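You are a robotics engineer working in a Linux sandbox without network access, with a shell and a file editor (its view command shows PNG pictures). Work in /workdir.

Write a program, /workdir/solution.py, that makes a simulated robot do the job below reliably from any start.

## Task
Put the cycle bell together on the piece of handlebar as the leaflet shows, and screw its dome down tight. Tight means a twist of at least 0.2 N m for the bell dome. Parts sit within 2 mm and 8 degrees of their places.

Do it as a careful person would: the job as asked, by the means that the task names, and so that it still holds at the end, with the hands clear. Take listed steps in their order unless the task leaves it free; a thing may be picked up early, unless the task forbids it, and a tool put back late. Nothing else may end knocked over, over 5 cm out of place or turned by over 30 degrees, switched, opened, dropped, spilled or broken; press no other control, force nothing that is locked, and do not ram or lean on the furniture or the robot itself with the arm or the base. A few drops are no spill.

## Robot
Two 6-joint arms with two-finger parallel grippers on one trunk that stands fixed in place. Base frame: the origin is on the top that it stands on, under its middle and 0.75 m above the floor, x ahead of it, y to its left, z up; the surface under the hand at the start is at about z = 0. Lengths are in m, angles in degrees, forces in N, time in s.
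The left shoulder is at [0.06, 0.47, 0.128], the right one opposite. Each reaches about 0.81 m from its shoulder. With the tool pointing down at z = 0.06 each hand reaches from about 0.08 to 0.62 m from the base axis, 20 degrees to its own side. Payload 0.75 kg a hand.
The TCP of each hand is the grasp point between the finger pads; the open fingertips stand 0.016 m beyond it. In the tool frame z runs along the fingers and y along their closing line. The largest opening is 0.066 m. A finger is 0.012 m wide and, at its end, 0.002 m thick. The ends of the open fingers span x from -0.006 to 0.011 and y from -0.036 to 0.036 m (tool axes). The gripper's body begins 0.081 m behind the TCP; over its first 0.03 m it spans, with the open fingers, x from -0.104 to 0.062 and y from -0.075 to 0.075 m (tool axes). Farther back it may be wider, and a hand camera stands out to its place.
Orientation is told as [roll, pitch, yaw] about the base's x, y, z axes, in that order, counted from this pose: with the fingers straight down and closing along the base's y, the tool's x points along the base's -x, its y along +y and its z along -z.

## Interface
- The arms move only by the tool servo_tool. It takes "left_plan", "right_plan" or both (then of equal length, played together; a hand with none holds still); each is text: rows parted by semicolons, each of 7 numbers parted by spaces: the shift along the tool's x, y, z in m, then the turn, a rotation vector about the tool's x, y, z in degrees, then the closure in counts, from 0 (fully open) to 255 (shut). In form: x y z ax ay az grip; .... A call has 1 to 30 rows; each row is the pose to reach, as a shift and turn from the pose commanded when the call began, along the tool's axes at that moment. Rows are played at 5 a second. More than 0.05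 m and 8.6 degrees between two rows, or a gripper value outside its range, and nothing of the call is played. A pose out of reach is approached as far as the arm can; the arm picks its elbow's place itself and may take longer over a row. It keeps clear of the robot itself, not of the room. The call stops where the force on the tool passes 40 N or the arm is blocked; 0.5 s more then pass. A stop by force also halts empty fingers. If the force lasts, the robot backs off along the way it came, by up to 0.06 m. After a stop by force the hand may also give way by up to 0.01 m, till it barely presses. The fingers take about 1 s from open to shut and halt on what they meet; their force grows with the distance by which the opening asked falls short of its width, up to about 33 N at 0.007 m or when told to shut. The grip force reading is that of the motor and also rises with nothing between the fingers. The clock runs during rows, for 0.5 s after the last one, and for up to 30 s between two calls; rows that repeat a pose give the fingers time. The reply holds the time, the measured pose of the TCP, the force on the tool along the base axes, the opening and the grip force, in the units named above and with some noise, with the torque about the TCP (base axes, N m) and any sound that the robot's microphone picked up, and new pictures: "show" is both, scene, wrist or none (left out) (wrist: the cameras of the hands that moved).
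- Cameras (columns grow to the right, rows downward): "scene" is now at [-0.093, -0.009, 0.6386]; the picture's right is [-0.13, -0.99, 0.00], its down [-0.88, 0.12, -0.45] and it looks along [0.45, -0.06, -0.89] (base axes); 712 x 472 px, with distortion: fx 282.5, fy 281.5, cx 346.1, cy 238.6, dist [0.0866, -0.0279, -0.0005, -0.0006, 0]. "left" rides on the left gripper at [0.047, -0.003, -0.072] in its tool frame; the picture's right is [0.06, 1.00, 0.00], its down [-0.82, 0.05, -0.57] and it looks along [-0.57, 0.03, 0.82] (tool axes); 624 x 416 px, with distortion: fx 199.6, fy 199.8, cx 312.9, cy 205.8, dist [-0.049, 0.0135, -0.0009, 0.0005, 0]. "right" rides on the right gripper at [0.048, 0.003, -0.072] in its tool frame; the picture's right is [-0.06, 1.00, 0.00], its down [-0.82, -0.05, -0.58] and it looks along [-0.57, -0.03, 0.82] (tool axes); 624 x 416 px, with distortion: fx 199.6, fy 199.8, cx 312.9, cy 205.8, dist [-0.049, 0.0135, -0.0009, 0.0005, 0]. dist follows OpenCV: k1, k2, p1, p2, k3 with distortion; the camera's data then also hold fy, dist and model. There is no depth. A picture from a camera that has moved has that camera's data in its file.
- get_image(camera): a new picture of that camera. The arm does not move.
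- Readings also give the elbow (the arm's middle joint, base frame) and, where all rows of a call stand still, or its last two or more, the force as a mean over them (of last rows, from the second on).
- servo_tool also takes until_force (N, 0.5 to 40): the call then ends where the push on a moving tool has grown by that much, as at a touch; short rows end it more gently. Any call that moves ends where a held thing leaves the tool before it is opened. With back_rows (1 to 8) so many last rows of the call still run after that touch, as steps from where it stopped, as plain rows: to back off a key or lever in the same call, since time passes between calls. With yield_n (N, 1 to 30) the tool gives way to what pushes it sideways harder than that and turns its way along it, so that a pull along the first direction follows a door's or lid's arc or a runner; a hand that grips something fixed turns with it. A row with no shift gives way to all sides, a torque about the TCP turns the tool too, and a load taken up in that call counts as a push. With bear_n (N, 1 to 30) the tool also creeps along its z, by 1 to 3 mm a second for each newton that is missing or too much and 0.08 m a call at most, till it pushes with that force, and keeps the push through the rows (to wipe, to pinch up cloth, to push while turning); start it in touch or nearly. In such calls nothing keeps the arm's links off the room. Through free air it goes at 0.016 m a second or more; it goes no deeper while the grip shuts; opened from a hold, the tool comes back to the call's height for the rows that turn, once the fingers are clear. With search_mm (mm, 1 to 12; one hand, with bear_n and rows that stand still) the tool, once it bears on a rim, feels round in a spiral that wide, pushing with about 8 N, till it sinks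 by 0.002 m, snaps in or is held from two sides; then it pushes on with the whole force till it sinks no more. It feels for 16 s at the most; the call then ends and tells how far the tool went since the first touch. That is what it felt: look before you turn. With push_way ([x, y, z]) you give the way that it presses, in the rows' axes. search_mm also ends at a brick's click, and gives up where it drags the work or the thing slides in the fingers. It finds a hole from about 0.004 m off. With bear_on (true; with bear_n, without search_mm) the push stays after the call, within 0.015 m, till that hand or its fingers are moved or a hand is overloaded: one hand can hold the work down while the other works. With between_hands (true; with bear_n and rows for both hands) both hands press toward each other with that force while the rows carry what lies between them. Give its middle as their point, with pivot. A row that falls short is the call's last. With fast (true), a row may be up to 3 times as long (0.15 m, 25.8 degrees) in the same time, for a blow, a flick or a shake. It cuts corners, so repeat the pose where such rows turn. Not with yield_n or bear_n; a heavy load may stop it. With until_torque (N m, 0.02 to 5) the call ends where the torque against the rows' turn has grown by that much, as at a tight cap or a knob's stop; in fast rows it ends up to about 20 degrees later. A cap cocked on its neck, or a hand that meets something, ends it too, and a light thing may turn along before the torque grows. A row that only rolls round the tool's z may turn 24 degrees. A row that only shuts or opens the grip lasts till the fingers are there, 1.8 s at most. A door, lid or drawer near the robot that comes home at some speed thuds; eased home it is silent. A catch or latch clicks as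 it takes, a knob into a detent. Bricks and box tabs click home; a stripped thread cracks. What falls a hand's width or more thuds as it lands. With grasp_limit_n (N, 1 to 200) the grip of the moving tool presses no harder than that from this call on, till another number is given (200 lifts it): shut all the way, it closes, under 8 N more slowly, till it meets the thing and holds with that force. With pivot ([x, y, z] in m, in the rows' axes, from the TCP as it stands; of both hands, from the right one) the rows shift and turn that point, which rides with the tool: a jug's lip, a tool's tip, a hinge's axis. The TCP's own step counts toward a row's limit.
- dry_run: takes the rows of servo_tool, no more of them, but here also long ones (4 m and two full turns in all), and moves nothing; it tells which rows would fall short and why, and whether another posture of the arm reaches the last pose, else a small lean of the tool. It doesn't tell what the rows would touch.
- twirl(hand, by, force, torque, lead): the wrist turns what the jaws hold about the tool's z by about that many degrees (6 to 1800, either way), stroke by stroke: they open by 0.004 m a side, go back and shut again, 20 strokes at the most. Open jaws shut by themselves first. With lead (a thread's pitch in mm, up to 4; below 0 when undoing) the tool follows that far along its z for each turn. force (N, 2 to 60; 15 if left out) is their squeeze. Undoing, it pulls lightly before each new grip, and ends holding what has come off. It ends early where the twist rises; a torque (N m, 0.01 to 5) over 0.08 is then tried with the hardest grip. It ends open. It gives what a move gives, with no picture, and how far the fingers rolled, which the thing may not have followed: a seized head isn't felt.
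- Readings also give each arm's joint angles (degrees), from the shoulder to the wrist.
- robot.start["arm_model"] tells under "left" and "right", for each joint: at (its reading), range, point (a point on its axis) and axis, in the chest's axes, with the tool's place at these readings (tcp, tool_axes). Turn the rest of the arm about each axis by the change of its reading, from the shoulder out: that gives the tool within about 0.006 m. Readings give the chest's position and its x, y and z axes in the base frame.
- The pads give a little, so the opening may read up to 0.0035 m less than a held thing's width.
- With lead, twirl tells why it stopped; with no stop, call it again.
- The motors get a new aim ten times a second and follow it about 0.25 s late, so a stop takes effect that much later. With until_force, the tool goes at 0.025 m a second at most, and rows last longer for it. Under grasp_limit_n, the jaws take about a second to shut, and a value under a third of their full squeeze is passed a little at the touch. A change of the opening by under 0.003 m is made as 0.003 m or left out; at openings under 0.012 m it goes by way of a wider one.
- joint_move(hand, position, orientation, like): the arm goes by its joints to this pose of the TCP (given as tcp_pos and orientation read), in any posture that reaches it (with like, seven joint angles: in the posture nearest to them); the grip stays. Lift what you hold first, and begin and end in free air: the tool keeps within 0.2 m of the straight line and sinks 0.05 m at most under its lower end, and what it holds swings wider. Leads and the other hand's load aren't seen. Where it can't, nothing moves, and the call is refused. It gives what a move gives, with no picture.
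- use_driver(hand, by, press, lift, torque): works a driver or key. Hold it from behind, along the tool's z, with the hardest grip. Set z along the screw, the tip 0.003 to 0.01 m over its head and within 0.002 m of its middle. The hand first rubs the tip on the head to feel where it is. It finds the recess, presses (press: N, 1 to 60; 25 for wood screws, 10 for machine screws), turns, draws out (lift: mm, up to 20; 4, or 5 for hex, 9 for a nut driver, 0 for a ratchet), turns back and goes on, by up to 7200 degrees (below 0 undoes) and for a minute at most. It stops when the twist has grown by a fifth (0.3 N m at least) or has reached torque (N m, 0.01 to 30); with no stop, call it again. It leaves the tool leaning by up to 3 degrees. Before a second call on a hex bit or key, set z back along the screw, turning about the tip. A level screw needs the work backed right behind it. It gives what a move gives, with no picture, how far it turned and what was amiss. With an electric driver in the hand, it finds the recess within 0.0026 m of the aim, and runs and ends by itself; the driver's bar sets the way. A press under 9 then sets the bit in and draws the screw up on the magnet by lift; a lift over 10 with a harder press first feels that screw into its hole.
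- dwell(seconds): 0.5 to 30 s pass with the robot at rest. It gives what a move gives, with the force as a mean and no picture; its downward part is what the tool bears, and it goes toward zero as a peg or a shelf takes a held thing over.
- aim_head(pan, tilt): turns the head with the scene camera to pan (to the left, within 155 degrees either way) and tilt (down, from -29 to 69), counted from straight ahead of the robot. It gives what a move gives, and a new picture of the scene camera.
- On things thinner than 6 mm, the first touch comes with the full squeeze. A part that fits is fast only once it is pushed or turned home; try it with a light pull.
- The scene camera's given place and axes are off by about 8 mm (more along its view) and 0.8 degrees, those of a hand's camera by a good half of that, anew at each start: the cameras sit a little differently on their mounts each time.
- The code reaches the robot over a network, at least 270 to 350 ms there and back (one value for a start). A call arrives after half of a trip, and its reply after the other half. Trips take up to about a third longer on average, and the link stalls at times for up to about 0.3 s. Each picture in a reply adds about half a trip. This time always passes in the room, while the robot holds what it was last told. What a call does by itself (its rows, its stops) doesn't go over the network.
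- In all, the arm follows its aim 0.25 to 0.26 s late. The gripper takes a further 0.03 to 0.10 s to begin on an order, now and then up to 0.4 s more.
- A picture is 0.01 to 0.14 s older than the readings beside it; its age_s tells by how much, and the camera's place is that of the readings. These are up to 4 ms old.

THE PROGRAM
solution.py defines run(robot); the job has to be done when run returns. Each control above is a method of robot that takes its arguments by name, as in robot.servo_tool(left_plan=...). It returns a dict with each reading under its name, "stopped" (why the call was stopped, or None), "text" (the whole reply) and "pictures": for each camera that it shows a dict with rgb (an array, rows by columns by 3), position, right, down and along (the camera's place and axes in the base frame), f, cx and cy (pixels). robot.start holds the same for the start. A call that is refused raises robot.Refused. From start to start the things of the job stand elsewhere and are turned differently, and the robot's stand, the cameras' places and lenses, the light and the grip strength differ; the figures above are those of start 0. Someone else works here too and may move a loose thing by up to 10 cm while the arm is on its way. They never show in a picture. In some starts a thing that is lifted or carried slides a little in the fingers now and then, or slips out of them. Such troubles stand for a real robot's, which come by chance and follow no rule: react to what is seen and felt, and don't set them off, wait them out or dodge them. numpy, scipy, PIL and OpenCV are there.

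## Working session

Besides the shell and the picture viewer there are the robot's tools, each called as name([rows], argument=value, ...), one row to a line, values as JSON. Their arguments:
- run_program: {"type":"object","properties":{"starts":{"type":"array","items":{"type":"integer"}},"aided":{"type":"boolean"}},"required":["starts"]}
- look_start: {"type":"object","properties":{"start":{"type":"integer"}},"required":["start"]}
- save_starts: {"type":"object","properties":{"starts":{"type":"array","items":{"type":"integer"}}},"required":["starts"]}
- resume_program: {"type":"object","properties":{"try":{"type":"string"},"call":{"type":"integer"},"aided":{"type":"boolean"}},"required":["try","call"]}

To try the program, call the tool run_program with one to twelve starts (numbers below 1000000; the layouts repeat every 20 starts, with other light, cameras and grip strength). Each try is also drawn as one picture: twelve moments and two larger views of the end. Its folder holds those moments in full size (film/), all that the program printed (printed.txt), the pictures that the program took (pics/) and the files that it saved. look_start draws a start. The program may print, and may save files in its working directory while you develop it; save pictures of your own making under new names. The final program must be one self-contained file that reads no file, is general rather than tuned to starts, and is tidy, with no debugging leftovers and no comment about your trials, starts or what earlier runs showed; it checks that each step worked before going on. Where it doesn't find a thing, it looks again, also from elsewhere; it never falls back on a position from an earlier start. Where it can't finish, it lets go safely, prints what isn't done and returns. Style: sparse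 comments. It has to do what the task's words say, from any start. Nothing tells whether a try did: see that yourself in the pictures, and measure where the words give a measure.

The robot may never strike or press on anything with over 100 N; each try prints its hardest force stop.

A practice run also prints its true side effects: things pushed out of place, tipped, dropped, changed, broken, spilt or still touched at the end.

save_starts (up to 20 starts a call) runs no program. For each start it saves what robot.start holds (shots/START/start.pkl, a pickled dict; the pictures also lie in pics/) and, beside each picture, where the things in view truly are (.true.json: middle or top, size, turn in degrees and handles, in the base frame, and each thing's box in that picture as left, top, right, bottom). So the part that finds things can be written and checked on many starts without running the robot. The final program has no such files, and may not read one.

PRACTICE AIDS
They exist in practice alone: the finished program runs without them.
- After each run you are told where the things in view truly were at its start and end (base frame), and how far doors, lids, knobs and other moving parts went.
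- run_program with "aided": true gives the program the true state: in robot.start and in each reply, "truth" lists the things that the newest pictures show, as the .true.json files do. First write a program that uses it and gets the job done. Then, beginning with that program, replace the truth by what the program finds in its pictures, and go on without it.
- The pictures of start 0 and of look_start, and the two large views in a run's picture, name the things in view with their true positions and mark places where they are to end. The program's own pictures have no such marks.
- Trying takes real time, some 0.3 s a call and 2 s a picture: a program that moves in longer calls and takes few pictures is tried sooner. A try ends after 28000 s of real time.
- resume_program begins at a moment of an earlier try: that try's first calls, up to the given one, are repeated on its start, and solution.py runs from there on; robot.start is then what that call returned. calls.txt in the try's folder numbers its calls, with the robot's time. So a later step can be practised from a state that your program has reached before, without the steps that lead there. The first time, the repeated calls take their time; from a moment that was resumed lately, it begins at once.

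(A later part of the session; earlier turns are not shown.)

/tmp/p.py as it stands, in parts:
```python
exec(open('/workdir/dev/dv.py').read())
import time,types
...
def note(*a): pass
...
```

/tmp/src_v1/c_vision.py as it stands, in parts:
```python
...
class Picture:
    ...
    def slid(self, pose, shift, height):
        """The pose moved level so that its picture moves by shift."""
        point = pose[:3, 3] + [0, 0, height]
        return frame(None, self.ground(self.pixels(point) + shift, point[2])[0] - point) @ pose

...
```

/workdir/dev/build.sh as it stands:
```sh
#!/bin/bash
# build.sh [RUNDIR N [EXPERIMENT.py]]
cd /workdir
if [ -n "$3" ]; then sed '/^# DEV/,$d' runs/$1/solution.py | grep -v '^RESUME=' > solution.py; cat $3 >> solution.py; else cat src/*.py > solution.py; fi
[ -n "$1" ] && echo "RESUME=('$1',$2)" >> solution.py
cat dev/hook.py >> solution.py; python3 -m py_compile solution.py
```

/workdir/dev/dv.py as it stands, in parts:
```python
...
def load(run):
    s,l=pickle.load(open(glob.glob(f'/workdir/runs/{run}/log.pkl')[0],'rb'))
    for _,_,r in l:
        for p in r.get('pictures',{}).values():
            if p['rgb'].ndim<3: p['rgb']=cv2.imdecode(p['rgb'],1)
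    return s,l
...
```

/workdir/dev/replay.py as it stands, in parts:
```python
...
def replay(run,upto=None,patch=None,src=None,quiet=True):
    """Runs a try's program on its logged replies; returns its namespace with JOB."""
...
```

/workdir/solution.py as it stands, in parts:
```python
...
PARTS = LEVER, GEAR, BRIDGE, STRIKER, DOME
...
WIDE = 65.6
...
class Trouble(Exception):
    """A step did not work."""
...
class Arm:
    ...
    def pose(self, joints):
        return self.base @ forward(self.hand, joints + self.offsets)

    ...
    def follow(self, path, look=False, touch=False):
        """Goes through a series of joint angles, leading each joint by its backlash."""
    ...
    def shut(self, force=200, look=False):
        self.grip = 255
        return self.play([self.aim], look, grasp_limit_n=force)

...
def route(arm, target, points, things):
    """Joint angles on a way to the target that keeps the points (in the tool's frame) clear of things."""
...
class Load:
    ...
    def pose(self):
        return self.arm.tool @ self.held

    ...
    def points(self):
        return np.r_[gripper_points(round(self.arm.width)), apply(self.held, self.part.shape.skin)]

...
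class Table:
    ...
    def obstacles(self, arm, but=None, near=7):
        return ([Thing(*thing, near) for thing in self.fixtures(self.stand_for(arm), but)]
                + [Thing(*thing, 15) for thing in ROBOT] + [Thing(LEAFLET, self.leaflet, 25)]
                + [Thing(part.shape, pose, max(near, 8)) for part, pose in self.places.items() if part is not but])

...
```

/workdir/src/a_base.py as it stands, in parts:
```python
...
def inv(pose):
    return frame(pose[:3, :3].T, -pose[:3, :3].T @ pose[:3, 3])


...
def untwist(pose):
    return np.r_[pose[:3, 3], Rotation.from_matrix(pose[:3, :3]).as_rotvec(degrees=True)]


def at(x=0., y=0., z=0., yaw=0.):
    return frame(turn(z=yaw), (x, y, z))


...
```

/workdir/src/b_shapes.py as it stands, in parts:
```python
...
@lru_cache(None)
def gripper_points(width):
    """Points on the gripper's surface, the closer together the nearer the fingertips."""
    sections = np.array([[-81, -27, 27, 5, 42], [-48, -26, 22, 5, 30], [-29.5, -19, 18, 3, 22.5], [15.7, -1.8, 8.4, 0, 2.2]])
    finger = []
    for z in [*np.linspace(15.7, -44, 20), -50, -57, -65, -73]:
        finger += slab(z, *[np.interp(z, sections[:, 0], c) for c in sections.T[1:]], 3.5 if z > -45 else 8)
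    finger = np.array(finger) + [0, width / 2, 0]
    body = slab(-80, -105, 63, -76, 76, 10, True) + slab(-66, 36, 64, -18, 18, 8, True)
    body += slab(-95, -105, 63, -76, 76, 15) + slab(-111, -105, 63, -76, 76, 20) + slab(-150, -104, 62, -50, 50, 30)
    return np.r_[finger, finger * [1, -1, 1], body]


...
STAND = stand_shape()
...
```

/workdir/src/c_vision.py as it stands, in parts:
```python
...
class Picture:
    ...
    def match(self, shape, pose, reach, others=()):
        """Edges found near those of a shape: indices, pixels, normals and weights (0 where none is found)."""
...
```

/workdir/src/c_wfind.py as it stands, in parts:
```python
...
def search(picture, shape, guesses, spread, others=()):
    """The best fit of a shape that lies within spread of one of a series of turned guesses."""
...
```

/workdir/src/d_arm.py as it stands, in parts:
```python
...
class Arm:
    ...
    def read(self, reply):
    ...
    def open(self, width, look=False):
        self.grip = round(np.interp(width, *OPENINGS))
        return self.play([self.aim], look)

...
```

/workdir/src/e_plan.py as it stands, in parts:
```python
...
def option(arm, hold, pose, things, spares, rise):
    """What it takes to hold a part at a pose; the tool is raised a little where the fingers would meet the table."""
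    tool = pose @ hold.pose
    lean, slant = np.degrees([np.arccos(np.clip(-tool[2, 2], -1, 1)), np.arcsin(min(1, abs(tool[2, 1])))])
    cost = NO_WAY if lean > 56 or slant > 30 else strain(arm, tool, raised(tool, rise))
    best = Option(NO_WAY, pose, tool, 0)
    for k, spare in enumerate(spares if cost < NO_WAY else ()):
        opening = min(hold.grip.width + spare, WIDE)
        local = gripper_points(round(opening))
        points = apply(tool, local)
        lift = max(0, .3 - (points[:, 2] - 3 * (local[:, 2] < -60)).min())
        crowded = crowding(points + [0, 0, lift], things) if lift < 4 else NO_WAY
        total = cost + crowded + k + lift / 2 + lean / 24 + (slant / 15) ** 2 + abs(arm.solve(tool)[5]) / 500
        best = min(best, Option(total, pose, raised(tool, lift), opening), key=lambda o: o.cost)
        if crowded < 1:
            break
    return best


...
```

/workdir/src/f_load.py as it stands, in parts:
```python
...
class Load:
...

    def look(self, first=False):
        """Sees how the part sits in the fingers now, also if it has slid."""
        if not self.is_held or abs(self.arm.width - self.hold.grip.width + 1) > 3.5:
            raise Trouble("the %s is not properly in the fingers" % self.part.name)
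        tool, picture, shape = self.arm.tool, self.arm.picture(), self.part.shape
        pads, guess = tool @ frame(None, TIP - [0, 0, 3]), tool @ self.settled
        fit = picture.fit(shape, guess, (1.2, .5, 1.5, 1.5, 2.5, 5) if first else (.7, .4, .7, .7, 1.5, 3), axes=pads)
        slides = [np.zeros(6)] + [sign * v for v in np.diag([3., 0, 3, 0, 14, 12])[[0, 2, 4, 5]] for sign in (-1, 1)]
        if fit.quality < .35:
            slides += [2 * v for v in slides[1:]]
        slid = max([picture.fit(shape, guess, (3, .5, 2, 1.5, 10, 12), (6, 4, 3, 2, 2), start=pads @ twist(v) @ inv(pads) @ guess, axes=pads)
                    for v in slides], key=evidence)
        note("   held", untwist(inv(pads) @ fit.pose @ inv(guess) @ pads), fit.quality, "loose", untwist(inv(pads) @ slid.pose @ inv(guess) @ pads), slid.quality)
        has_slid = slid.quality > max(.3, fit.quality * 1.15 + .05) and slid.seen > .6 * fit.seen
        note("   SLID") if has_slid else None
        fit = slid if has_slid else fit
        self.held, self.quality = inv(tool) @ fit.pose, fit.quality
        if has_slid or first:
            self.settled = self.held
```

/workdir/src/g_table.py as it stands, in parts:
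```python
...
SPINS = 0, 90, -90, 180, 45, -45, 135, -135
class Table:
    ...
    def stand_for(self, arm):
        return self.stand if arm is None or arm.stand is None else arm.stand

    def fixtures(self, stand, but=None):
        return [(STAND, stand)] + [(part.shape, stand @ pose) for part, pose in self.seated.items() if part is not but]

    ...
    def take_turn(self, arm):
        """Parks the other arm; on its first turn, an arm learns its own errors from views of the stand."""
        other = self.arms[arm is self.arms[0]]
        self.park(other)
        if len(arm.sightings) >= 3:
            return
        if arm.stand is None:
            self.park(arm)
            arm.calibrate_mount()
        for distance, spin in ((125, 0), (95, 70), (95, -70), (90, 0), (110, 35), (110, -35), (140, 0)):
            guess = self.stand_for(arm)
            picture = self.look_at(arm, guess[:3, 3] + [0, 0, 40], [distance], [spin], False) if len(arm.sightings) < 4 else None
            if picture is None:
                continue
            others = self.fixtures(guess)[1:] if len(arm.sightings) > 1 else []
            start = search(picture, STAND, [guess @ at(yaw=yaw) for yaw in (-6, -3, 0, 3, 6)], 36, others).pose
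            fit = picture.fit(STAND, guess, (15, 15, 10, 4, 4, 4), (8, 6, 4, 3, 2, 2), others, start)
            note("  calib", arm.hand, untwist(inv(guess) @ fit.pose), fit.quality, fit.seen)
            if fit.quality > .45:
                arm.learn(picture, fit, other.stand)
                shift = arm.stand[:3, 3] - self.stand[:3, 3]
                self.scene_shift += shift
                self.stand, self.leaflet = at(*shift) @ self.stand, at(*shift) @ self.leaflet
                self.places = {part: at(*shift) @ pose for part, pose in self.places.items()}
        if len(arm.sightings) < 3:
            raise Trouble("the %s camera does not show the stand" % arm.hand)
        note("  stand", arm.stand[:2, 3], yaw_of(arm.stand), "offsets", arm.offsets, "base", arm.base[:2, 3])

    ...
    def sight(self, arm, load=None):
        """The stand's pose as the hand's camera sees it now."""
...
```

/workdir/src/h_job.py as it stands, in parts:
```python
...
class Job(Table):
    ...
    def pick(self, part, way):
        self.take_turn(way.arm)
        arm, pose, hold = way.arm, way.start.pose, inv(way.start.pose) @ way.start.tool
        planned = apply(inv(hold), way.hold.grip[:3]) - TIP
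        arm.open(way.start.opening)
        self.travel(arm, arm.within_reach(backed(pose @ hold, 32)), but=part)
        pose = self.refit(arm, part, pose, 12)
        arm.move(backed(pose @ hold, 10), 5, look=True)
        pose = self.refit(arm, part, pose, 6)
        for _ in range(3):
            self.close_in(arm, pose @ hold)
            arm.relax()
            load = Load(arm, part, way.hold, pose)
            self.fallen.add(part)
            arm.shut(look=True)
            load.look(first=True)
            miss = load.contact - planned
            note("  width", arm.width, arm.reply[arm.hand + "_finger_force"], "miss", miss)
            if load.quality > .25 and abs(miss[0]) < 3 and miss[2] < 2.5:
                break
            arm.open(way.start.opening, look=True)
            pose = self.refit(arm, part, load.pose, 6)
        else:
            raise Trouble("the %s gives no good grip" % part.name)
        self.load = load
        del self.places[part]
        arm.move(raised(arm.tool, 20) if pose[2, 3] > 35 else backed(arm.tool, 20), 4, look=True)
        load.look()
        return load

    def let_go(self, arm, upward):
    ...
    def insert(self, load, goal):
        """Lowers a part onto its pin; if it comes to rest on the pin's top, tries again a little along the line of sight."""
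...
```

```bash
cd /workdir && python3 - <<'E'
p='src/b_shapes.py'; s=open(p).read()
s=s.replace('''def gripper_points(width):
    """Points on the gripper's surface, the closer together the nearer the fingertips."""''','''def gripper_points(*widths):
    """Points on the gripper's surface at the given openings, the closer together the nearer the fingertips."""''')
s=s.replace("    finger = np.array(finger) + [0, width / 2, 0]\n","    finger = np.concatenate([np.array(finger) + [0, width / 2, 0] for width in widths])\n")
open(p,'w').write(s)
p='src/e_plan.py'; s=open(p).read()
s=s.replace("local = gripper_points(round(opening))","local = gripper_points(round(opening), round(hold.grip.width - 1))")
open(p,'w').write(s)
p='src/f_load.py'; s=open(p).read()
s=s.replace('''    def look(self, first=False):
        """Sees how the part sits in the fingers now, also if it has slid."""''','''    def look(self, first=False, free=True):
        """Sees how the part sits in the fingers now; unless it is on its pin, it may have slid."""''')
s=s.replace("has_slid = slid.quality >","has_slid = free and slid.quality >")
open(p,'w').write(s)
p='src/h_job.py'; s=open(p).read()
s=s.replace('''        load.look()
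        stand = self.sight(load.arm, load)
''','''        load.look(free=(load.pose - goal)[2, 3] > max(load.part.entry - 7, 3))
        stand = self.sight(load.arm, load)
''')
open(p,'w').write(s)
p='src/g_table.py'; s=open(p).read()
s=s.replace('''            others = self.fixtures(guess)[1:] if len(arm.sightings) > 1 else []
            start = search(picture, STAND, [guess @ at(yaw=yaw) for yaw in (-6, -3, 0, 3, 6)], 36, others).pose
            fit = picture.fit(STAND, guess, (15, 15, 10, 4, 4, 4), (8, 6, 4, 3, 2, 2), others, start)
''','''            start = search(picture, STAND, [guess @ at(yaw=yaw) for yaw in (-6, -3, 0, 3, 6)], 36, self.fixtures(guess)[1:]).pose
            fit = picture.fit(STAND, guess, (15, 15, 10, 4, 4, 4), (8, 6, 4, 3, 2, 2), self.fixtures(start)[1:], start)
''')
open(p,'w').write(s)
E
cat /tmp/p.py | head -50; cat > /tmp/r.py <<'E'
import sys; sys.path.insert(0,'/workdir/dev')
from replay import *
np.set_printoptions(precision=2,suppress=True)
def patch(ns):
    globals().update({k:v for k,v in ns.items() if k not in('print','note')})
    J=ns['Table']; old=J.look_at
    def la(self,arm,point,distances,spins=SPINS,clear=True):
        picture=old(self,arm,point,distances,spins,clear)
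        if picture is not None and len(spins)==1 and len(self.seated):
            guess=self.stand_for(arm); out=[]
            for a,b in ((0,0),(0,1),(1,1)):
                start = search(picture, STAND, [guess @ at(yaw=yaw) for yaw in (-6, -3, 0, 3, 6)], 36, self.fixtures(guess)[1:]*a).pose
                fit = picture.fit(STAND, guess, (15, 15, 10, 4, 4, 4), (8, 6, 4, 3, 2, 2), self.fixtures(start)[1:]*b, start)
                out+=[untwist(inv(guess)@fit.pose).round(1),'%.2f'%fit.quality]
            print(len(self.seated),*out)
        return picture
    J.look_at=la
for r in ('023_start178','023_start177','023_start162'): replay(r,patch=patch)
E
OMP_NUM_THREADS=1 python3 /tmp/r.py | sed 's/  */ /g'
```

```text
exec(open('/workdir/dev/dv.py').read())
import time,types
from multiprocessing import Pool
P=dict(lever=LEVER,gear=GEAR,bridge=BRIDGE,striker=STRIKER,dome=DOME,rest=REST)
SY=[-20,30,30,-20,30,30,-70,30,30,-20,-20,30,-20,30,-70,30,-120,-20,30,30]
def note(*a): pass
def job(k):
    t=true_poses(k)
    J=Job(types.SimpleNamespace(start=pickle.load(open(f'shots/{k}/start.pkl','rb'))))
    J.stand=at(t['rest'][0,3]+40,SY[k]); J.leaflet=t['leaflet']@at(0,-96,0,90); J.places={q:t[n] for n,q in P.items()}
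    return J
def chain(J,q):
    s=''
    for it in range(4):
        try: w,fin=J.plan(q)
        except Trouble: s+='NONE'; break
        s+='%s%.1f g%d%s l%d'%(w.arm.hand[0].upper(),w.cost,w.hold.grip.yaw,'h'*w.hold.grip.handle,w.hold.lean); w.arm.stand=J.stand
        if fin: break
        J.places[q]=w.end.pose; s+=' >t%d '%tilt_of(w.end.pose)
    return s
def one(k):
    t0=time.time(); J=job(k); s='%2d'%k
    for q in PARTS:
        s+=' | '+chain(J,q); del J.places[q]; J.seated[q]=q.goal
    return s+' %.0fs'%(time.time()-t0)
if __name__=='__main__':
    print([len(holds_on(p)) for p in PARTS])
    with Pool(2) as Q: print('\n'.join(Q.map(one,range(20))))
5 [-2.7 9. 1.7 0.3 1. -0.5] 0.43 [-2.7 8.8 1.5 1.1 1.7 -0.4] 0.68 [-2.7 8.8 1.5 1.1 1.7 -0.4] 0.69
5 [-1.8 7.7 0.8 3.6 2.4 -0. ] 0.43 [-1.8 8.4 1.2 1.3 1.9 -0.3] 0.73 [-1.8 8.4 1.2 1.3 1.9 -0.3] 0.73
5 [-2.2 -3.7 2. -0. 2.4 -0.1] 0.25 [-2.1 -2.2 2.6 1.7 -3.3 -0.2] 0.32 [-2.2 7.4 1.4 1.1 1.6 -0.2] 0.64
5 [-1.8 -2.3 2.2 0.8 1.9 -0.3] 0.28 [-1.8 -1.4 2.7 1.3 4.8 -0.3] 0.35 [-1.8 8. 1.7 1.2 1.9 -0.3] 0.73
5 [-2.2 9.1 1.8 -0.3 1.6 -0.5] 0.46 [-2.2 8.7 1.8 1.1 1.5 -0.4] 0.73 [-2.2 8.7 1.8 1.1 1.5 -0.4] 0.73
5 [-0.5 -1. -0.4 0.9 -0.8 0.1] 0.42 [-0.5 -1.1 -0.3 1.5 0. 0.1] 0.74 [-0.5 -1.1 -0.3 1.5 0. 0.1] 0.74
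5 [-0.7 0.3 -0.3 0.2 2.5 0.1] 0.43 [-0.7 0.1 -0.5 1.3 -0.3 0.1] 0.67 [-0.7 0.1 -0.5 1.3 -0.3 0.1] 0.68
5 [-0.6 -0.3 -0.3 0.4 0.8 0.1] 0.42 [-0.6 -0.5 -0.3 1.4 -0. 0.2] 0.68 [-0.6 -0.5 -0.3 1.4 -0. 0.2] 0.68
5 [-0.4 -0.6 -0.4 0.8 0.6 0.1] 0.47 [-0.4 -0.7 -0.4 1.3 0.4 0.1] 0.74 [-0.4 -0.7 -0.4 1.3 0.4 0.1] 0.73
5 [-0.4 -1.2 -0. 0.8 -0.2 0.3] 0.39 [-0.4 -1.2 -0.1 0.9 -0. 0.3] 0.67 [-0.4 -1.2 -0.1 0.9 -0. 0.2] 0.67
5 [ 0. -0.4 -0.2 -0.4 1.2 -0. ] 0.41 [ 0. -0.6 -0.1 0.8 0.2 0. ] 0.73 [ 0. -0.6 -0.1 0.8 0.2 0. ] 0.73
1 [-5. 10.1 0.6 0.3 -0.6 4.5] 0.76 [-5. 10.1 0.6 0.3 -0.6 4.5] 0.76 [-5. 10.1 0.6 0.3 -0.6 4.5] 0.76
1 [ 0.3 1.2 -0.4 0.2 0.1 0.1] 0.80 [ 0.3 1.2 -0.4 0.2 0.1 0.1] 0.81 [ 0.3 1.2 -0.4 0.2 0.1 0.1] 0.81
1 [ 0.1 -0.5 0. -0.2 -0.1 -0. ] 0.74 [ 0.1 -0.5 0. -0.2 -0.1 -0. ] 0.74 [ 0.1 -0.5 0. -0.2 -0.1 -0. ] 0.74
1 [ 0.1 0.1 -0.3 0.1 0.1 0. ] 0.75 [ 0.1 0.1 -0.3 0.1 0.1 0. ] 0.75 [ 0.1 0.1 -0.3 0.1 0.1 0. ] 0.75
```

```bash
cd /workdir && OMP_NUM_THREADS=1 python3 /tmp/p.py; cat > dev/drop.py <<'E'

_DROPS={}
_travel=Table.travel
def _drop_travel(self,arm,target,load=None,look=True,but=None):
    rng=_DROPS.setdefault('rng',np.random.default_rng(int(sum(self.robot.start['left_tcp_pos'])*1e4+np.asarray(self.robot.start['pictures']['scene']['rgb'],float).sum())%100000))
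    if 'which' not in _DROPS: _DROPS['which']=[PARTS[k] for k in DROP] if isinstance(DROP,tuple) else [PARTS[k] for k in rng.choice(5,DROP,replace=False)]
    if load is not None and load.part in _DROPS['which']:
        _DROPS['which'].remove(load.part)
        path=route(arm,target,load.points(),self.obstacles(arm,load.part))
        n=max(1,int(len(path)*rng.uniform(.05,.9)))
        arm.follow(path[:n]); note('DROP',load.part.name,load.pose[:3,3],'stand',arm.stand[:2,3])
        arm.open(min(WIDE,arm.width+12)); arm.shut()
        raise Trouble('the %s hand was stopped on its way'%arm.hand)
    return _travel(self,arm,target,load,look,but)
Table.travel=_drop_travel
E
dev/build.sh; echo "DROP=2" >> solution.py; cat dev/drop.py >> solution.py
```

```text
[214, 30, 120, 77, 30]
 0 | L3.5 g0 l-12 | L3.7 g0 l-12 | R4.0 g90 l0 | R1.9 g90 l0 | L1.0 g0 l-12 5s
 1 | R4.9 g180 l12 | L1.6 g0 l0 | L3.8 g90 l0 | L6.0 g90 l-12 | L0.0 g0 l0 4s
 2 | R2.7 g180 l0 | L3.2 g0 l0 | R2.7 g90 l0 | L1.9 g90 l0 | R0.5 g0 l0 5s
 3 | L3.1 g180 l0 | L0.5 g0 l0 | L6.2 g90 l12 | R3.0 g90 l0 | R0.0 g0 l0 6s
 4 | L2.7 g180 l0 | R3.0 g0 l12 | R5.9 g90 l-12 | L2.4 g90 l0 | L0.0 g0 l0 5s
 5 | L2.7 g180 l0 | L0.5 g0 l0 | R7.9 g0 l0 >t0 R2.5 g90 l0 | R3.0 g90 l0 | L0.0 g0 l0 7s
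 6 | R2.9 g180 l0 | R0.8 g0 l0 | R2.8 g90 l0 | R2.1 g90 l0 | R0.0 g0 l0 5s
 7 | L2.9 g180 l0 | L0.5 g0 l0 | R6.9 g90 l-12 | R4.5 g90 l12 | L0.0 g0 l0 5s
 8 | L2.8 g180 l0 | R2.9 g0 l12 | R10.5 g90 l24 >t0 L2.7 g90 l0 | L3.4 g90 l-12 | L0.0 g0 l0 6s
 9 | L5.0 g340 l-12 | R1.8 g0 l0 | R2.5 g90 l0 | R2.0 g90 l0 | R0.0 g0 l0 5s
10 | R2.8 g180 l0 | L1.6 g0 l0 | R8.0 g0 l12 | R3.2 g90 l0 | R0.0 g0 l0 6s
11 | L2.8 g180 l0 | L1.7 g0 l12 | L2.9 g90 l0 | L3.6 g90 l0 | L0.0 g0 l0 6s
12 | R2.8 g180 l0 | R0.8 g0 l0 | R2.6 g90 l0 | R1.9 g90 l0 | L1.0 g0 l0 6s
13 | L2.9 g180 l0 | R1.9 g0 l0 | L2.9 g90 l0 | L2.0 g90 l0 | L0.1 g0 l0 6s
14 | R3.2 g180 l0 | R0.9 g0 l0 | R13.4 g0 l12 | R4.4 g90 l12 | R0.2 g0 l0 6s
15 | L2.7 g180 l0 | L0.8 g0 l0 | R3.6 g90 l0 | L2.0 g90 l0 | L0.0 g0 l0 6s
16 | R4.1 g180 l12 | R4.8 g0 l36 | R2.5 g90 l0 | R1.9 g90 l0 | R0.0 g0 l0 4s
17 | R2.9 g180 l0 | L5.1 g0 l-12 | R2.5 g90 l0 | L3.6 g90 l12 | R0.0 g0 l0 6s
18 | R4.7 g20 l0 | R0.8 g0 l0 | R2.6 g90 l0 | R2.0 g90 l0 | R0.0 g0 l0 6s
19 | L3.1 g180 l0 | L0.8 g0 l0 | L3.2 g90 l0 | R9.3 g0 l12 >t0 L2.1 g90 l0 | L0.0 g0 l0 8s
```

run_program(starts=[200,201,203,206,208,209,211,214,216,218], aided=true)

```text
start 200: the program ran to its end; ended at 750 s after 267 calls; force stops 0; side effects: none; picture: runs/024_start200/film.png
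truly, at the start (base frame, m): red thumb lever middle [0.385, 0.186, 0.008], turned -175.0 degrees; cream gear wheel middle [0.201, 0.15, 0.005], turned 69.0 degrees; blue gear bridge middle [0.416, -0.118, 0.003], turned -88.0 degrees; bell striker middle [0.354, -0.156, 0.011], turned -21.0 degrees; bell dome middle [0.306, 0.148, 0.015], turned -46.0 degrees; striker rest middle [0.335, -0.23, 0.01], turned -90.0 degrees; bell leaflet middle [0.644, -0.035, 0.133], turned -92.0 degrees
truly, at the end (base frame, m): red thumb lever middle [0.351, -0.023, 0.054], turned -87.0 degrees; cream gear wheel middle [0.375, -0.035, 0.051], turned -169.0 degrees; blue gear bridge middle [0.365, -0.029, 0.06], turned -35.0 degrees; bell striker middle [0.375, -0.02, 0.06], turned -90.0 degrees; bell dome middle [0.345, 0.221, 0.015], turned -86.0 degrees; striker rest middle [0.335, -0.23, 0.01], turned -90.0 degrees; scrap tray middle [0.37, 0.52, 0.013], turned -90.0 degrees; new seal middle [0.28, 0.6, 0.007], turned -90.0 degrees; cracked seal middle [0.465, 0.59, 0.007], turned -90.0 degrees
Trouble: the left hand was stopped on its way.
Trouble: the left hand was stopped on its way.
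Trouble: the left hand was stopped on its way.
Trouble: the left hand was stopped on its way.
Trouble: the dome has moved.
Trouble: the dome is not properly in the fingers.
Trouble: the dome is not where it was seen.
Trouble: the dome has moved.
Trouble: the dome is not where it was seen.
Not done: put on the dome; screw the dome tight; see that all sits straight.
calls 267 pics 133 t 749.9 cpu 79

start 201: the program ran to its end; ended at 794 s after 302 calls; force stops 0; side effects: none; picture: runs/024_start201/film.png
truly, at the start (base frame, m): red thumb lever middle [0.506, -0.05, 0.008], turned 2.0 degrees; cream gear wheel middle [0.32, 0.238, 0.005], turned 69.0 degrees; blue gear bridge middle [0.446, 0.026, 0.003], turned -48.0 degrees; bell striker middle [0.495, 0.073, 0.011], turned 44.0 degrees; bell dome middle [0.277, -0.063, 0.015], turned -24.0 degrees; striker rest middle [0.335, -0.18, 0.01], turned -90.0 degrees; bell leaflet middle [0.646, 0.118, 0.133], turned -91.0 degrees
truly, at the end (base frame, m): red thumb lever middle [0.351, 0.027, 0.054], turned -89.0 degrees; bell dome middle [0.375, 0.03, 0.068], turned -29.0 degrees; striker rest middle [0.335, -0.18, 0.01], turned -90.0 degrees; scrap tray middle [0.37, 0.57, 0.013], turned -90.0 degrees; new seal middle [0.28, 0.65, 0.007], turned -90.0 degrees; cracked seal middle [0.465, 0.64, 0.007], turned -90.0 degrees; bell leaflet middle [0.646, 0.118, 0.133], turned -91.0 degrees
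Trouble: the left hand was stopped on its way.
Trouble: the left hand was stopped on its way.
The bell is together; its dome took a twist of 0.52 N m.
calls 302 pics 122 t 793.7 cpu 72

start 203: the program ran to its end; ended at 718 s after 264 calls; force stops 0; side effects: none; picture: runs/024_start203/film.png
truly, at the start (base frame, m): red thumb lever middle [0.26, 0.124, 0.008], turned -165.0 degrees; cream gear wheel middle [0.311, 0.085, 0.005], turned -25.0 degrees; blue gear bridge middle [0.193, -0.028, 0.003], turned -32.0 degrees; bell striker middle [0.213, -0.149, 0.011], turned -153.0 degrees; bell dome middle [0.123, -0.173, 0.015], turned 127.0 degrees; striker rest middle [0.235, -0.23, 0.01], turned -90.0 degrees; bell leaflet middle [0.52, -0.078, 0.133], turned -89.0 degrees
truly, at the end (base frame, m): red thumb lever middle [0.251, -0.023, 0.054], turned -88.0 degrees; bell dome middle [0.275, -0.02, 0.068], turned 78.0 degrees; scrap tray middle [0.27, 0.52, 0.013], turned -90.0 degrees; striker rest middle [0.235, -0.23, 0.01], turned -90.0 degrees; cracked seal middle [0.365, 0.59, 0.007], turned -90.0 degrees; new seal middle [0.18, 0.6, 0.007], turned -90.0 degrees; bell leaflet middle [0.52, -0.078, 0.133], turned -89.0 degrees; pump leaflet middle [0.539, 0.71, 0.133], turned -90.0 degrees
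Trouble: the left hand was stopped on its way.
Trouble: the right hand was stopped on its way.
The bell is together; its dome took a twist of 0.55 N m.
calls 264 pics 105 t 717.5 cpu 73

start 206: the program ran to its end; ended at 2797 s after 897 calls; force stops 0; side effects: none; picture: runs/024_start206/film.png
truly, at the start (base frame, m): red thumb lever middle [0.358, -0.091, 0.008], turned -4.0 degrees; cream gear wheel middle [0.149, 0.075, 0.005], turned -156.0 degrees; blue gear bridge middle [0.358, -0.215, 0.003], turned -75.0 degrees; bell striker middle [0.087, -0.058, 0.011], turned -83.0 degrees; bell dome middle [0.347, -0.306, 0.015], turned -140.0 degrees; cracked seal middle [0.365, 0.54, 0.007], turned -90.0 degrees; scrap tray middle [0.27, 0.47, 0.013], turned -90.0 degrees; pump leaflet middle [0.538, 0.66, 0.133], turned -90.0 degrees; new seal middle [0.18, 0.55, 0.007], turned -90.0 degrees; striker rest middle [0.235, -0.28, 0.01], turned -90.0 degrees; bell leaflet middle [0.533, -0.051, 0.133], turned -87.0 degrees
truly, at the end (base frame, m): red thumb lever middle [0.129, -0.002, 0.004], turned -93.0 degrees; cream gear wheel middle [0.149, 0.075, 0.005], turned -156.0 degrees; blue gear bridge middle [0.358, -0.215, 0.003], turned -75.0 degrees; bell striker middle [0.087, -0.058, 0.011], turned -83.0 degrees; bell dome middle [0.347, -0.306, 0.015], turned -140.0 degrees; scrap tray middle [0.27, 0.47, 0.013], turned -90.0 degrees; striker rest middle [0.235, -0.28, 0.01], turned -90.0 degrees; cracked seal middle [0.365, 0.54, 0.007], turned -90.0 degrees; new seal middle [0.18, 0.55, 0.007], turned -90.0 degrees; pump leaflet middle [0.538, 0.66, 0.133], turned -90.0 degrees; bell leaflet middle [0.533, -0.051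, 0.133], turned -87.0 degrees
Trouble: the right hand was stopped on its way.
Trouble: the thumb lever could not be brought into a good grip.
Trouble: the thumb lever could not be brought into a good grip.
Trouble: the thumb lever could not be brought into a good grip.
Trouble: the thumb lever could not be brought into a good grip.
Trouble: the thumb lever could not be brought into a good grip.
Trouble: the thumb lever could not be brought into a good grip.
Trouble: the thumb lever could not be brought into a good grip.
Not done: put on the thumb lever; put on the gear wheel; put on the gear bridge; put on the striker; put on the dome; screw the dome tight; see that all sits straight.
calls 897 pics 364 t 2797.2 cpu 608

start 208: the program ran to its end; ended at 827 s after 316 calls; force stops 0; side effects: none; picture: runs/024_start208/film.png
truly, at the start (base frame, m): red thumb lever middle [0.258, 0.02, 0.008], turned 115.0 degrees; cream gear wheel middle [0.475, -0.02, 0.005], turned -16.0 degrees; blue gear bridge middle [0.324, 0.011, 0.003], turned -93.0 degrees; bell striker middle [0.477, 0.025, 0.011], turned -151.0 degrees; bell dome middle [0.385, 0.163, 0.015], turned -40.0 degrees; striker rest middle [0.335, -0.18, 0.01], turned -90.0 degrees; bell leaflet middle [0.637, -0.006, 0.133], turned -88.0 degrees
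truly, at the end (base frame, m): red thumb lever middle [0.351, 0.027, 0.054], turned -89.0 degrees; bell dome middle [0.375, 0.03, 0.068], turned -84.0 degrees; striker rest middle [0.335, -0.18, 0.01], turned -90.0 degrees; scrap tray middle [0.37, 0.57, 0.013], turned -90.0 degrees; new seal middle [0.28, 0.65, 0.007], turned -90.0 degrees; cracked seal middle [0.465, 0.64, 0.007], turned -90.0 degrees
Trouble: the thumb lever has moved.
Trouble: the right hand was stopped on its way.
Trouble: the left hand was stopped on its way.
The bell is together; its dome took a twist of 0.49 N m.
calls 316 pics 126 t 826.9 cpu 74

start 209: the program ran to its end; ended at 530 s after 147 calls; force stops 0; side effects: none; picture: runs/024_start209/film.png
truly, at the start (base frame, m): red thumb lever middle [0.452, 0.127, 0.008], turned 49.0 degrees; cream gear wheel middle [0.464, -0.07, 0.005], turned -43.0 degrees; blue gear bridge middle [0.338, -0.165, 0.003], turned -62.0 degrees; bell striker middle [0.276, 0.014, 0.011], turned -61.0 degrees; bell dome middle [0.216, -0.076, 0.015], turned 40.0 degrees; striker rest middle [0.335, -0.23, 0.01], turned -90.0 degrees; bell leaflet middle [0.639, -0.02, 0.133], turned -90.0 degrees
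truly, at the end (base frame, m): red thumb lever middle [0.351, -0.023, 0.054], turned -88.0 degrees; cream gear wheel middle [0.385, -0.034, 0.051], turned -109.0 degrees; blue gear bridge middle [0.338, -0.165, 0.003], turned -62.0 degrees; bell striker middle [0.276, 0.014, 0.011], turned -61.0 degrees; bell dome middle [0.216, -0.076, 0.015], turned 40.0 degrees; striker rest middle [0.335, -0.23, 0.01], turned -90.0 degrees; scrap tray middle [0.37, 0.52, 0.013], turned -90.0 degrees; new seal middle [0.28, 0.6, 0.007], turned -90.0 degrees; cracked seal middle [0.465, 0.59, 0.007], turned -90.0 degrees
Trouble: the right hand was stopped on its way.
Trouble: the gear wheel is not where it was seen.
Trouble: the gear wheel has moved.
Trouble: the gear wheel is not where it was seen.
Trouble: the gear wheel has moved.
Trouble: the gear wheel has moved.
Trouble: the gear wheel has moved.
Trouble: the gear wheel has moved.
Not done: put on the gear wheel; put on the gear bridge; put on the striker; put on the dome; screw the dome tight; see that all sits straight.
calls 147 pics 61 t 530.1 cpu 125

start 211: the program ran to its end; ended at 925 s after 336 calls; force stops 0; side effects: none; picture: runs/024_start211/film.png
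truly, at the start (base frame, m): red thumb lever middle [0.261, 0.229, 0.008], turned -62.0 degrees; cream gear wheel middle [0.211, -0.118, 0.005], turned 39.0 degrees; blue gear bridge middle [0.285, -0.017, 0.003], turned -107.0 degrees; bell striker middle [0.172, 0.095, 0.011], turned 82.0 degrees; bell dome middle [0.021, 0.147, 0.015], turned 39.0 degrees; bell leaflet middle [0.463, 0.069, 0.133], turned -94.0 degrees; striker rest middle [0.185, -0.18, 0.01], turned -90.0 degrees; scrap tray middle [0.22, 0.57, 0.013], turned -90.0 degrees; cracked seal middle [0.315, 0.64, 0.007], turned -90.0 degrees
truly, at the end (base frame, m): red thumb lever middle [0.201, 0.027, 0.054], turned -86.0 degrees; bell dome middle [0.225, 0.03, 0.068], turned 43.0 degrees; scrap tray middle [0.22, 0.57, 0.013], turned -90.0 degrees; striker rest middle [0.185, -0.18, 0.01], turned -90.0 degrees; bell leaflet middle [0.463, 0.069, 0.133], turned -94.0 degrees; cracked seal middle [0.315, 0.64, 0.007], turned -90.0 degrees; new seal middle [0.13, 0.65, 0.007], turned -90.0 degrees; pump leaflet middle [0.488, 0.76, 0.133], turned -90.0 degrees
Trouble: the left hand was stopped on its way.
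Trouble: the thumb lever sits badly in the fingers.
Trouble: the left hand was stopped on its way.
The bell is together; its dome took a twist of 0.47 N m.
calls 336 pics 134 t 924.8 cpu 108

start 214: the program ran to its end; ended at 603 s after 178 calls; force stops 0; side effects: none; picture: runs/024_start214/film.png
truly, at the start (base frame, m): red thumb lever middle [0.208, 0.094, 0.008], turned 70.0 degrees; cream gear wheel middle [0.259, -0.054, 0.005], turned -124.0 degrees; blue gear bridge middle [0.365, -0.125, 0.003], turned -66.0 degrees; bell striker middle [0.277, 0.08, 0.011], turned -120.0 degrees; bell dome middle [0.438, -0.051, 0.015], turned -29.0 degrees; striker rest middle [0.285, -0.28, 0.01], turned -90.0 degrees; bell leaflet middle [0.589, -0.07, 0.133], turned -90.0 degrees; scrap tray middle [0.32, 0.47, 0.013], turned -90.0 degrees
truly, at the end (base frame, m): red thumb lever middle [0.301, -0.073, 0.054], turned -90.0 degrees; cream gear wheel middle [0.325, -0.085, 0.051], turned 14.0 degrees; blue gear bridge middle [0.404, -0.039, 0.004], turned 44.0 degrees; bell striker middle [0.277, 0.08, 0.011], turned -120.0 degrees; bell dome middle [0.439, -0.051, 0.015], turned -29.0 degrees; scrap tray middle [0.32, 0.47, 0.013], turned -90.0 degrees; striker rest middle [0.285, -0.28, 0.01], turned -90.0 degrees; cracked seal middle [0.415, 0.54, 0.007], turned -90.0 degrees; new seal middle [0.23, 0.55, 0.007], turned -90.0 degrees; pump leaflet middle [0.589, 0.66, 0.133], turned -90.0 degrees; bell leaflet middle [0.589, -0.07, 0.133], turned -90.0 degrees
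Trouble: the right hand was stopped on its way.
Trouble: no hand can take the gear bridge where it lies.
Trouble: no hand can take the gear bridge where it lies.
Trouble: no hand can take the gear bridge where it lies.
Trouble: no hand can take the gear bridge where it lies.
Trouble: no hand can take the gear bridge where it lies.
Trouble: no hand can take the gear bridge where it lies.
Trouble: no hand can take the gear bridge where it lies.
Not done: put on the gear bridge; put on the striker; put on the dome; screw the dome tight; see that all sits straight.
calls 178 pics 73 t 602.9 cpu 115

start 216: the program ran to its end; ended at 410 s after 105 calls; force stops 0; side effects: none; picture: runs/024_start216/film.png
truly, at the start (base frame, m): red thumb lever middle [0.506, -0.072, 0.008], turned -60.0 degrees; cream gear wheel middle [0.369, 0.156, 0.005], turned -79.0 degrees; blue gear bridge middle [0.3, -0.229, 0.003], turned -44.0 degrees; bell striker middle [0.168, -0.172, 0.011], turned 10.0 degrees; bell dome middle [0.143, -0.06, 0.015], turned 23.0 degrees; striker rest middle [0.335, -0.33, 0.01], turned -90.0 degrees; bell leaflet middle [0.649, -0.205, 0.133], turned -90.0 degrees
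truly, at the end (base frame, m): red thumb lever middle [0.479, -0.085, 0.007], turned 127.0 degrees; cream gear wheel middle [0.369, 0.156, 0.005], turned -79.0 degrees; blue gear bridge middle [0.3, -0.229, 0.003], turned -44.0 degrees; bell striker middle [0.168, -0.172, 0.011], turned 10.0 degrees; bell dome middle [0.143, -0.06, 0.015], turned 23.0 degrees; striker rest middle [0.335, -0.33, 0.01], turned -90.0 degrees; scrap tray middle [0.37, 0.42, 0.013], turned -90.0 degrees; new seal middle [0.28, 0.5, 0.007], turned -90.0 degrees; cracked seal middle [0.465, 0.49, 0.007], turned -90.0 degrees; bell leaflet middle [0.649, -0.205, 0.133], turned -90.0 degrees; pump leaflet middle [0.639, 0.61, 0.133], turned -90.0 degrees
Trouble: the right hand was stopped on its way.
Trouble: no hand can take the thumb lever where it lies.
Trouble: no hand can take the thumb lever where it lies.
Trouble: no hand can take the thumb lever where it lies.
Trouble: no hand can take the thumb lever where it lies.
Trouble: no hand can take the thumb lever where it lies.
Trouble: no hand can take the thumb lever where it lies.
Trouble: no hand can take the thumb lever where it lies.
Not done: put on the thumb lever; put on the gear wheel; put on the gear bridge; put on the striker; put on the dome; screw the dome tight; see that all sits straight.
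calls 105 pics 42 t 410.2 cpu 115

start 218: the program ran to its end; ended at 763 s after 288 calls; force stops 0; side effects: none; picture: runs/024_start218/film.png
truly, at the start (base frame, m): red thumb lever middle [0.346, -0.049, 0.008], turned 93.0 degrees; cream gear wheel middle [0.237, -0.126, 0.005], turned 178.0 degrees; blue gear bridge middle [0.214, -0.076, 0.003], turned -42.0 degrees; bell striker middle [0.166, 0.066, 0.011], turned 144.0 degrees; bell dome middle [0.092, -0.154, 0.015], turned 158.0 degrees; bell leaflet middle [0.499, 0.048, 0.133], turned -95.0 degrees; striker rest middle [0.235, -0.18, 0.01], turned -90.0 degrees
truly, at the end (base frame, m): red thumb lever middle [0.251, 0.027, 0.054], turned -89.0 degrees; cream gear wheel middle [0.275, 0.015, 0.051], turned 42.0 degrees; blue gear bridge middle [0.266, 0.022, 0.06], turned -34.0 degrees; bell striker middle [0.275, 0.03, 0.06], turned -89.0 degrees; bell dome middle [0.275, 0.03, 0.068], turned 131.0 degrees; scrap tray middle [0.27, 0.57, 0.013], turned -90.0 degrees; striker rest middle [0.235, -0.18, 0.01], turned -90.0 degrees; cracked seal middle [0.365, 0.64, 0.007], turned -90.0 degrees; bell leaflet middle [0.499, 0.048, 0.133], turned -95.0 degrees; new seal middle [0.18, 0.65, 0.007], turned -90.0 degrees
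Trouble: the right hand was stopped on its way.
Trouble: the right hand was stopped on its way.
The bell is together; its dome took a twist of 0.48 N m.
calls 288 pics 119 t 762.4 cpu 87
```

```bash
cd /workdir && cat > dev/drops.py <<'E'
import sys,glob,pickle,re,numpy as np
K={'thumb lever':'red thumb lever','gear wheel':'cream gear wheel','gear bridge':'blue gear bridge','striker':'bell striker','dome':'bell dome'}
for d in sorted(sum([glob.glob(f'/workdir/runs/{a}*') for a in sys.argv[1:]],[])):
    s,l=pickle.load(open(d+'/log.pkl','rb')); cur=None
    for line in open(d+'/notes.txt'):
        m=re.match(r'\[(\d+)\] ===== assemble (.*)',line)
        if m: cur=m[2]
        if 'DROP' in line or 'left the tool' in line:
            n=int(re.match(r'\[(\d+)',line)[1])
            T=[(i+1,t) for i in range(n+2,min(n+14,len(l))) for t in l[i][2].get('truth') or [] if t['name']==K[cur]]
            t=T[0][1] if T else None
            print(d[-3:],cur,'REAL' if 'DROP' not in line else '',re.sub(r' +',' ',line.strip())[:70].replace('DROP '+cur,''),'->',t and (np.round(np.array(t['centre'])*1000),t['yaw'],t.get('tilt')))
E
python3 dev/drops.py 024; python3 dev/check.py 024 | cut -c1-250
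```

```text
200 gear wheel  [62]  [196.77 153.46 100.05] stand [375.35 -19.06] -> (array([198., 155.,   5.]), 100.0, 0)
200 dome  [172]  [311.15 133.6 103.42] stand [375.35 -19.06] -> (array([312., 133.,  15.]), -46.0, 0)
200 dome REAL [191] STOPPED stopped in row 6 (left hand): the held thing left the to -> (array([333., 145.,  15.]), -41.0, 0)
200 dome REAL [215] STOPPED stopped in row 6 (left hand): the held thing left the to -> (array([349., 218.,  15.]), -78.0, 180)
201 gear wheel  [65]  [317.83 241.12 99.55] stand [374.12 30.13] -> (array([317., 241.,   5.]), 50.0, 0)
201 dome  [193]  [270.94 -53.07 53.65] stand [374.12 30.13] -> (array([273., -53.,  15.]), -26.0, 0)
203 gear bridge  [80]  [219.01 -29.04 96.42] stand [277.8 -14.87] -> (array([161., -22.,   3.]), 46.0, 180)
203 striker  [137]  [ 216.15 -146.52 87.8 ] stand [277.8 -14.87] -> (array([ 212., -150.,   11.]), -152.0, 0)
206 thumb lever  [25]  [300.18 -73.86 101.33] stand [271.65 -65.59] -> (array([354., -75.,   4.]), -51.0, 169)
208 gear wheel  [74]  [472.34 -21.95 43.16] stand [377.39 35.08] -> (array([476., -29.,   6.]), 1.0, 39)
208 dome  [218]  [382.51 170.74 44.56] stand [377.39 35.08] -> (array([383., 165.,  15.]), -41.0, 0)
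209 gear wheel  [64]  [388.47 -32.19 104.9 ] stand [378.19 -13.08] -> (array([385., -34.,  51.]), -109.0, 0)
211 thumb lever  [24]  [267.21 234.52 100.28] stand [225.75 33.24] -> (array([348., 284.,   7.]), 41.0, 90)
211 striker  [192]  [172.13 99.86 71.15] stand [225.75 33.24] -> (array([171.,  97.,  11.]), 84.0, 0)
214 gear bridge  [98]  [ 329.86 -112.45 117.37] stand [322.19 -70.6 ] -> (array([404., -39.,   4.]), 44.0, 90)
216 thumb lever  [23]  [434.13 -84.16 105.28] stand [ 374.9 -120.79] -> (array([479., -85.,   7.]), 127.0, 90)
218 thumb lever  [24]  [336.08 -51.19 57.63] stand [274.24 31.71] -> (array([279., -52.,   8.]), 99.0, 0)
218 striker  [142]  [165.13 64.91 53.57] stand [274.24 31.71] -> (array([167.,  63.,  11.]), 145.0, 0)
024_start200 |lev 242.9 +3 t3 @-1 |gea 242.9 +0 t0 @-1 |bri 243.3 +0 t2 @-1 |str 242.9 +0 t0 @-1 |dom 53.0 +0 t180 @-1 F15 [] NOT IN:2 SLID:2 TROUBLE:9 STOPPED:2 examined:8 REPLY:1
024_start201 |lev 0.0 +1 t3 @36 |gea 1.0 +0 t0 @94 |bri 0.9 +0 t2 @143 |str 0.0 +0 t0 @168 |dom 0.0 +0 t0 @220 F16 [0.57] NOT IN:1 RELAY:1 TROUBLE:2 examined:2 REPLY:1
024_start203 |lev 0.0 +2 t3 @35 |gea 1.0 +0 t0 @61 |bri 0.9 +0 t178 @-1 |str 0.0 +0 t0 @162 |dom 0.0 +0 t0 @185 F14 [0.62] TROUBLE:2 examined:2 REPLY:1
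024_start206 |lev 366.6 -3 t169 @-1 |gea 445.1 +0 t0 @-1 |bri 116.2 -40 t0 @-1 |str 362.6 +7 t0 @-1 |dom 53.0 +0 t0 @-1 F15 [] SLID:1 RELAY:42 TROUBLE:8 examined:42 REPLY:1
024_start208 |lev 0.0 +1 t3 @46 |gea 1.0 +0 t0 @104 |bri 0.9 +0 t2 @163 |str 0.0 +0 t0 @199 |dom 0.0 +0 t0 @244 F15 [0.55] NOT IN:2 SLID:1 RELAY:2 TROUBLE:3 examined:2
024_start209 |lev 168.6 +2 t5 @-1 |gea 178.4 +0 t0 @-1 |bri 164.2 -27 t0 @-1 |str 118.7 +29 t0 @-1 |dom 53.0 +0 t0 @-1 F11 [] RELAY:2 TROUBLE:8 examined:7
024_start211 |lev 0.0 +4 t3 @110 |gea 0.0 +0 t0 @139 |bri 0.9 +0 t2 @168 |str 0.0 +0 t0 @221 |dom 0.0 +0 t0 @248 F15 [0.54] NOT IN:1 SLID:5 RELAY:1 TROUBLE:3 examined:4 REPLY:1
024_start214 |lev 115.6 +0 t4 @-1 |gea 115.6 +0 t4 @-1 |bri 64.4 +78 t90 @-1 |str 214.0 -30 t0 @-1 |dom 53.0 +0 t0 @-1 F13 [] STRAIGHTEN:1 TROUBLE:8 examined:7
024_start216 |lev 363.7 -143 t90 @-1 |gea 326.4 +0 t0 @-1 |bri 238.1 -9 t0 @-1 |str 124.8 -80 t0 @-1 |dom 53.0 +0 t0 @-1 F11 [] TROUBLE:8 examined:7 REPLY:1
024_start218 |lev 0.0 +1 t3 @68 |gea 0.0 +0 t0 @98 |bri 0.9 +0 t2 @123 |str 0.0 +1 t0 @181 |dom 0.0 +0 t0 @213 F15 [0.53] RELAY:1 TROUBLE:2 examined:2
```

```bash
cd /workdir && awk '/assemble dome/{p=1} p' runs/024_start200/notes.txt | grep -v "striker rest\|  sight" | sed 's/  */ /g' | cut -c1-150 | head -75
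```

```text
[157] ===== assemble dome
[160] sees dome 0.49 [303.87 143.76 -0.01] -0.39 0.00 moved 10.16
[160] plan left final 1.02 (0, 0, 7.5, 0, 58.6, 3.5, 0, False) lean -12 open 65.60 costs 0.52 0.50 [375.35 -19.06]
[162] sees dome 0.52 [305.44 148.83 -0.03] 0.68 0.00 moved 5.31
[162] plan left final 1.02 (0, 0, 7.5, 0, 58.6, 3.5, 0, False) lean -12 open 65.60 costs 0.52 0.50 [375.35 -19.06]
[164] refit [-0.05 -0.48 0.75] -0.25 0.69 at [305.39 148.36 0.73]
[165] refit [-0.07 -0.01 0.38] 0.62 0.68 at [305.32 148.35 1.11]
[166] at [-1.87 -0.31 -0.92] [-2.5, 4.0, 1.0]
[167] at [ 0.21 -1.83 -0.41] [2.6, -3.8, -0.6]
[168] at [-0.68 0.48 -1.11] [1.7, -4.5, -0.7]
[170] held [-0.19 0.05 -0.18 -0.11 1.31 -0.2 ] 0.70 loose [-0.17 0.04 -0.3 -0.07 1.88 -0.16] 0.71
[170] width 58.10 32.50 miss [-1.5 0.06 -1.01]
[171] held [ 0.23 -0.02 -0.09 -0.11 -0.73 0.46] 0.83 loose [ 0.22 0. -0.07 0.02 -1.22 3.88] 0.85
[172] DROP dome [311.15 133.6 103.42] stand [375.35 -19.06]
[174] TROUBLE the left hand was stopped on its way
[177] ===== assemble dome
[179] sees dome 0.57 [313. 128.45 0.04] -0.86 0.00 moved inf
[181] sees dome 0.51 [312.31 128.85 0.13] -1.36 0.00 moved 0.80
[183] examined 2 0.62 [311.36 133.35 -0.22] 0.50 0.11 -0.28
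[183] plan left final 1.24 (0, 0, 7.5, 0, 58.6, 3.5, 0, False) lean 12 open 65.60 costs 0.51 0.73 [375.35 -19.06]
[185] refit [0.23 0.02 0.84] -0.46 0.70 at [311.58 133.37 0.62]
[186] refit [-0.37 -0.09 0.46] 0.97 0.70 at [311.22 133.27 1.08]
[187] at [-0.51 -0.75 -0.59] [1.0, -1.6, 1.5]
[189] held [ 0. -0.01 0.26 0.26 -0.85 0.25] 0.74 loose [-0.12 0.02 0.36 0.24 -3.06 -1.39] 0.76
[189] width 58.10 33.10 miss [-0.16 -0. -0.48]
[190] held [ 0.01 -0.02 0.06 0.03 0.01 -0.17] 0.62 loose [ 0.14 0.04 -0.3 0.08 4.04 2.37] 0.63
[191] STOPPED stopped in row 6 (left hand): the held thing left the tool; the commanded pose is now the measured one
[191] TROUBLE the left hand was stopped on its way
[194] ===== assemble dome
[196] sees dome 0.72 [332.41 146.23 0.02] 1.23 0.00 moved inf
[198] sees dome 0.72 [333.04 145.35 0.03] 4.09 0.00 moved 1.08
[200] examined 2 0.58 [332.74 145.31 -0.24] -1.02 0.14 -0.31
[200] plan left final 2.22 (0, 0, 7.5, 0, 58.6, 3.5, 0, False) lean 24 open 65.60 costs 1.03 1.19 [375.35 -19.06]
[202] refit [ 0.61 -0.39 -2.63] 0.28 0.58 at [333.35 144.92 -2.87]
[203] refit [ 0.45 -0.55 -0.75] -1.78 0.51 at [333.81 144.37 -3.63]
[204] at [ 1.09 -1.07 1.98] [3.7, -3.0, 6.6]
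[205] at [ 0.89 -0.87 1.99] [4.5, -4.4, 9.6]
[207] held [-0.3 0.07 -0.13 -0.1 0.2 -0.39] 0.55 loose [ 2.74 0.16 -3.38 -0.03 0.32 -4.29] 0.69
[207] SLID
[207] width 57.70 32.80 miss [ 3.1 0.13 -0.89]
[208] refit [ 0.1 -0.11 -0.63] 0.69 0.68 at [332.5 144.97 0.57]
[209] at [-0.74 -1.19 0.22] [3.0, -3.5, -0.5]
[210] at [0.56 0.81 0.24] [4.1, -4.0, -0.9]
[212] held [-0.06 -0.09 -0. 0. 0.05 0.29] 0.67 loose [-0.04 -0.04 -0.08 -0. 1.27 3.3 ] 0.69
[212] width 58.10 33.00 miss [-0.6 -0.09 0.22]
[213] held [-0.15 -0.02 0.32 0.03 0.2 0.03] 0.53 loose [-2.19 0.19 1.33 0.3 14.69 4.12] 0.63
[215] STOPPED stopped in row 6 (left hand): the held thing left the tool; the commanded pose is now the measured one
[215] TROUBLE the left hand was stopped on its way
[216] ===== assemble dome
[218] sees dome 0.38 [368.49 -12.16 48.01] 1.11 0.00 moved inf
[223] examined 0 0.39 [365.84 -30.67 50.44] -1.31 4.23 48.28
[223] plan right final 0.33 (0, 0, 7.5, 0, 58.6, 3.5, 0, False) lean 0 open 65.60 costs 0.32 0.01 [375.35 -19.06]
[225] refit [-5.35 1.77 -0.43] -0.75 0.27 at [360.49 -28.9 50.02]
[225] TROUBLE the dome has moved
[227] ===== assemble dome
[230] sees dome 0.52 [354.25 219.41 -0.01] 0.07 0.00 moved 250.35
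[232] sees dome 0.57 [352.93 213.81 0.09] -2.82 0.00 moved 5.76
[234] examined 2 0.35 [352.08 213.78 1.62] 1.40 0.22 1.51
[234] plan left final 3.00 (0, 0, 7.5, 0, 58.6, 3.5, 0, False) lean -12 open 65.60 costs 1.50 1.50 [375.35 -19.06]
[236] refit [ 2.89 -3.26 0.99] -0.25 0.59 at [354.98 210.51 2.61]
[237] refit [ 0.79 -0.87 0.13] -0.21 0.41 at [355.77 209.64 2.75]
[238] at [-0.5 -0.49 0.13] [-2.9, 2.5, 0.5]
[240] TROUBLE the dome is not properly in the fingers
[243] ===== assemble dome
[245] sees dome 0.67 [350.28 220.78 -0.03] -0.51 0.01 moved 7.23
[247] sees dome 0.55 [348.48 215.87 0.06] -4.22 0.00 moved 5.22
[249] examined 2 0.31 [348.37 215.89 3.94] 1.21 10.21 -1.20
[249] TROUBLE the dome is not where it was seen
[251] ===== assemble dome
[253] sees dome 0.24 [416.05 -54.89 -0. ] -0.17 0.00 moved inf
[256] sees dome 0.28 [648.04 234.69 -0.01] 0.31 0.00 moved 371.05
[256] examined 0 0.62 [652.92 216.64 -0.09] -0.13 12.76 -6.56
[256] plan left final 21.03 (0, 0, 7.5, 0, 58.6, 3.5, 0, False) lean -36 open 65.60 costs 14.10 6.93 [375.35 -19.06]
[261] refit [-3.44 2.13 -0.59] -0.67 0.14 at [649.48 218.76 -0.68]
[261] TROUBLE the dome has moved
```

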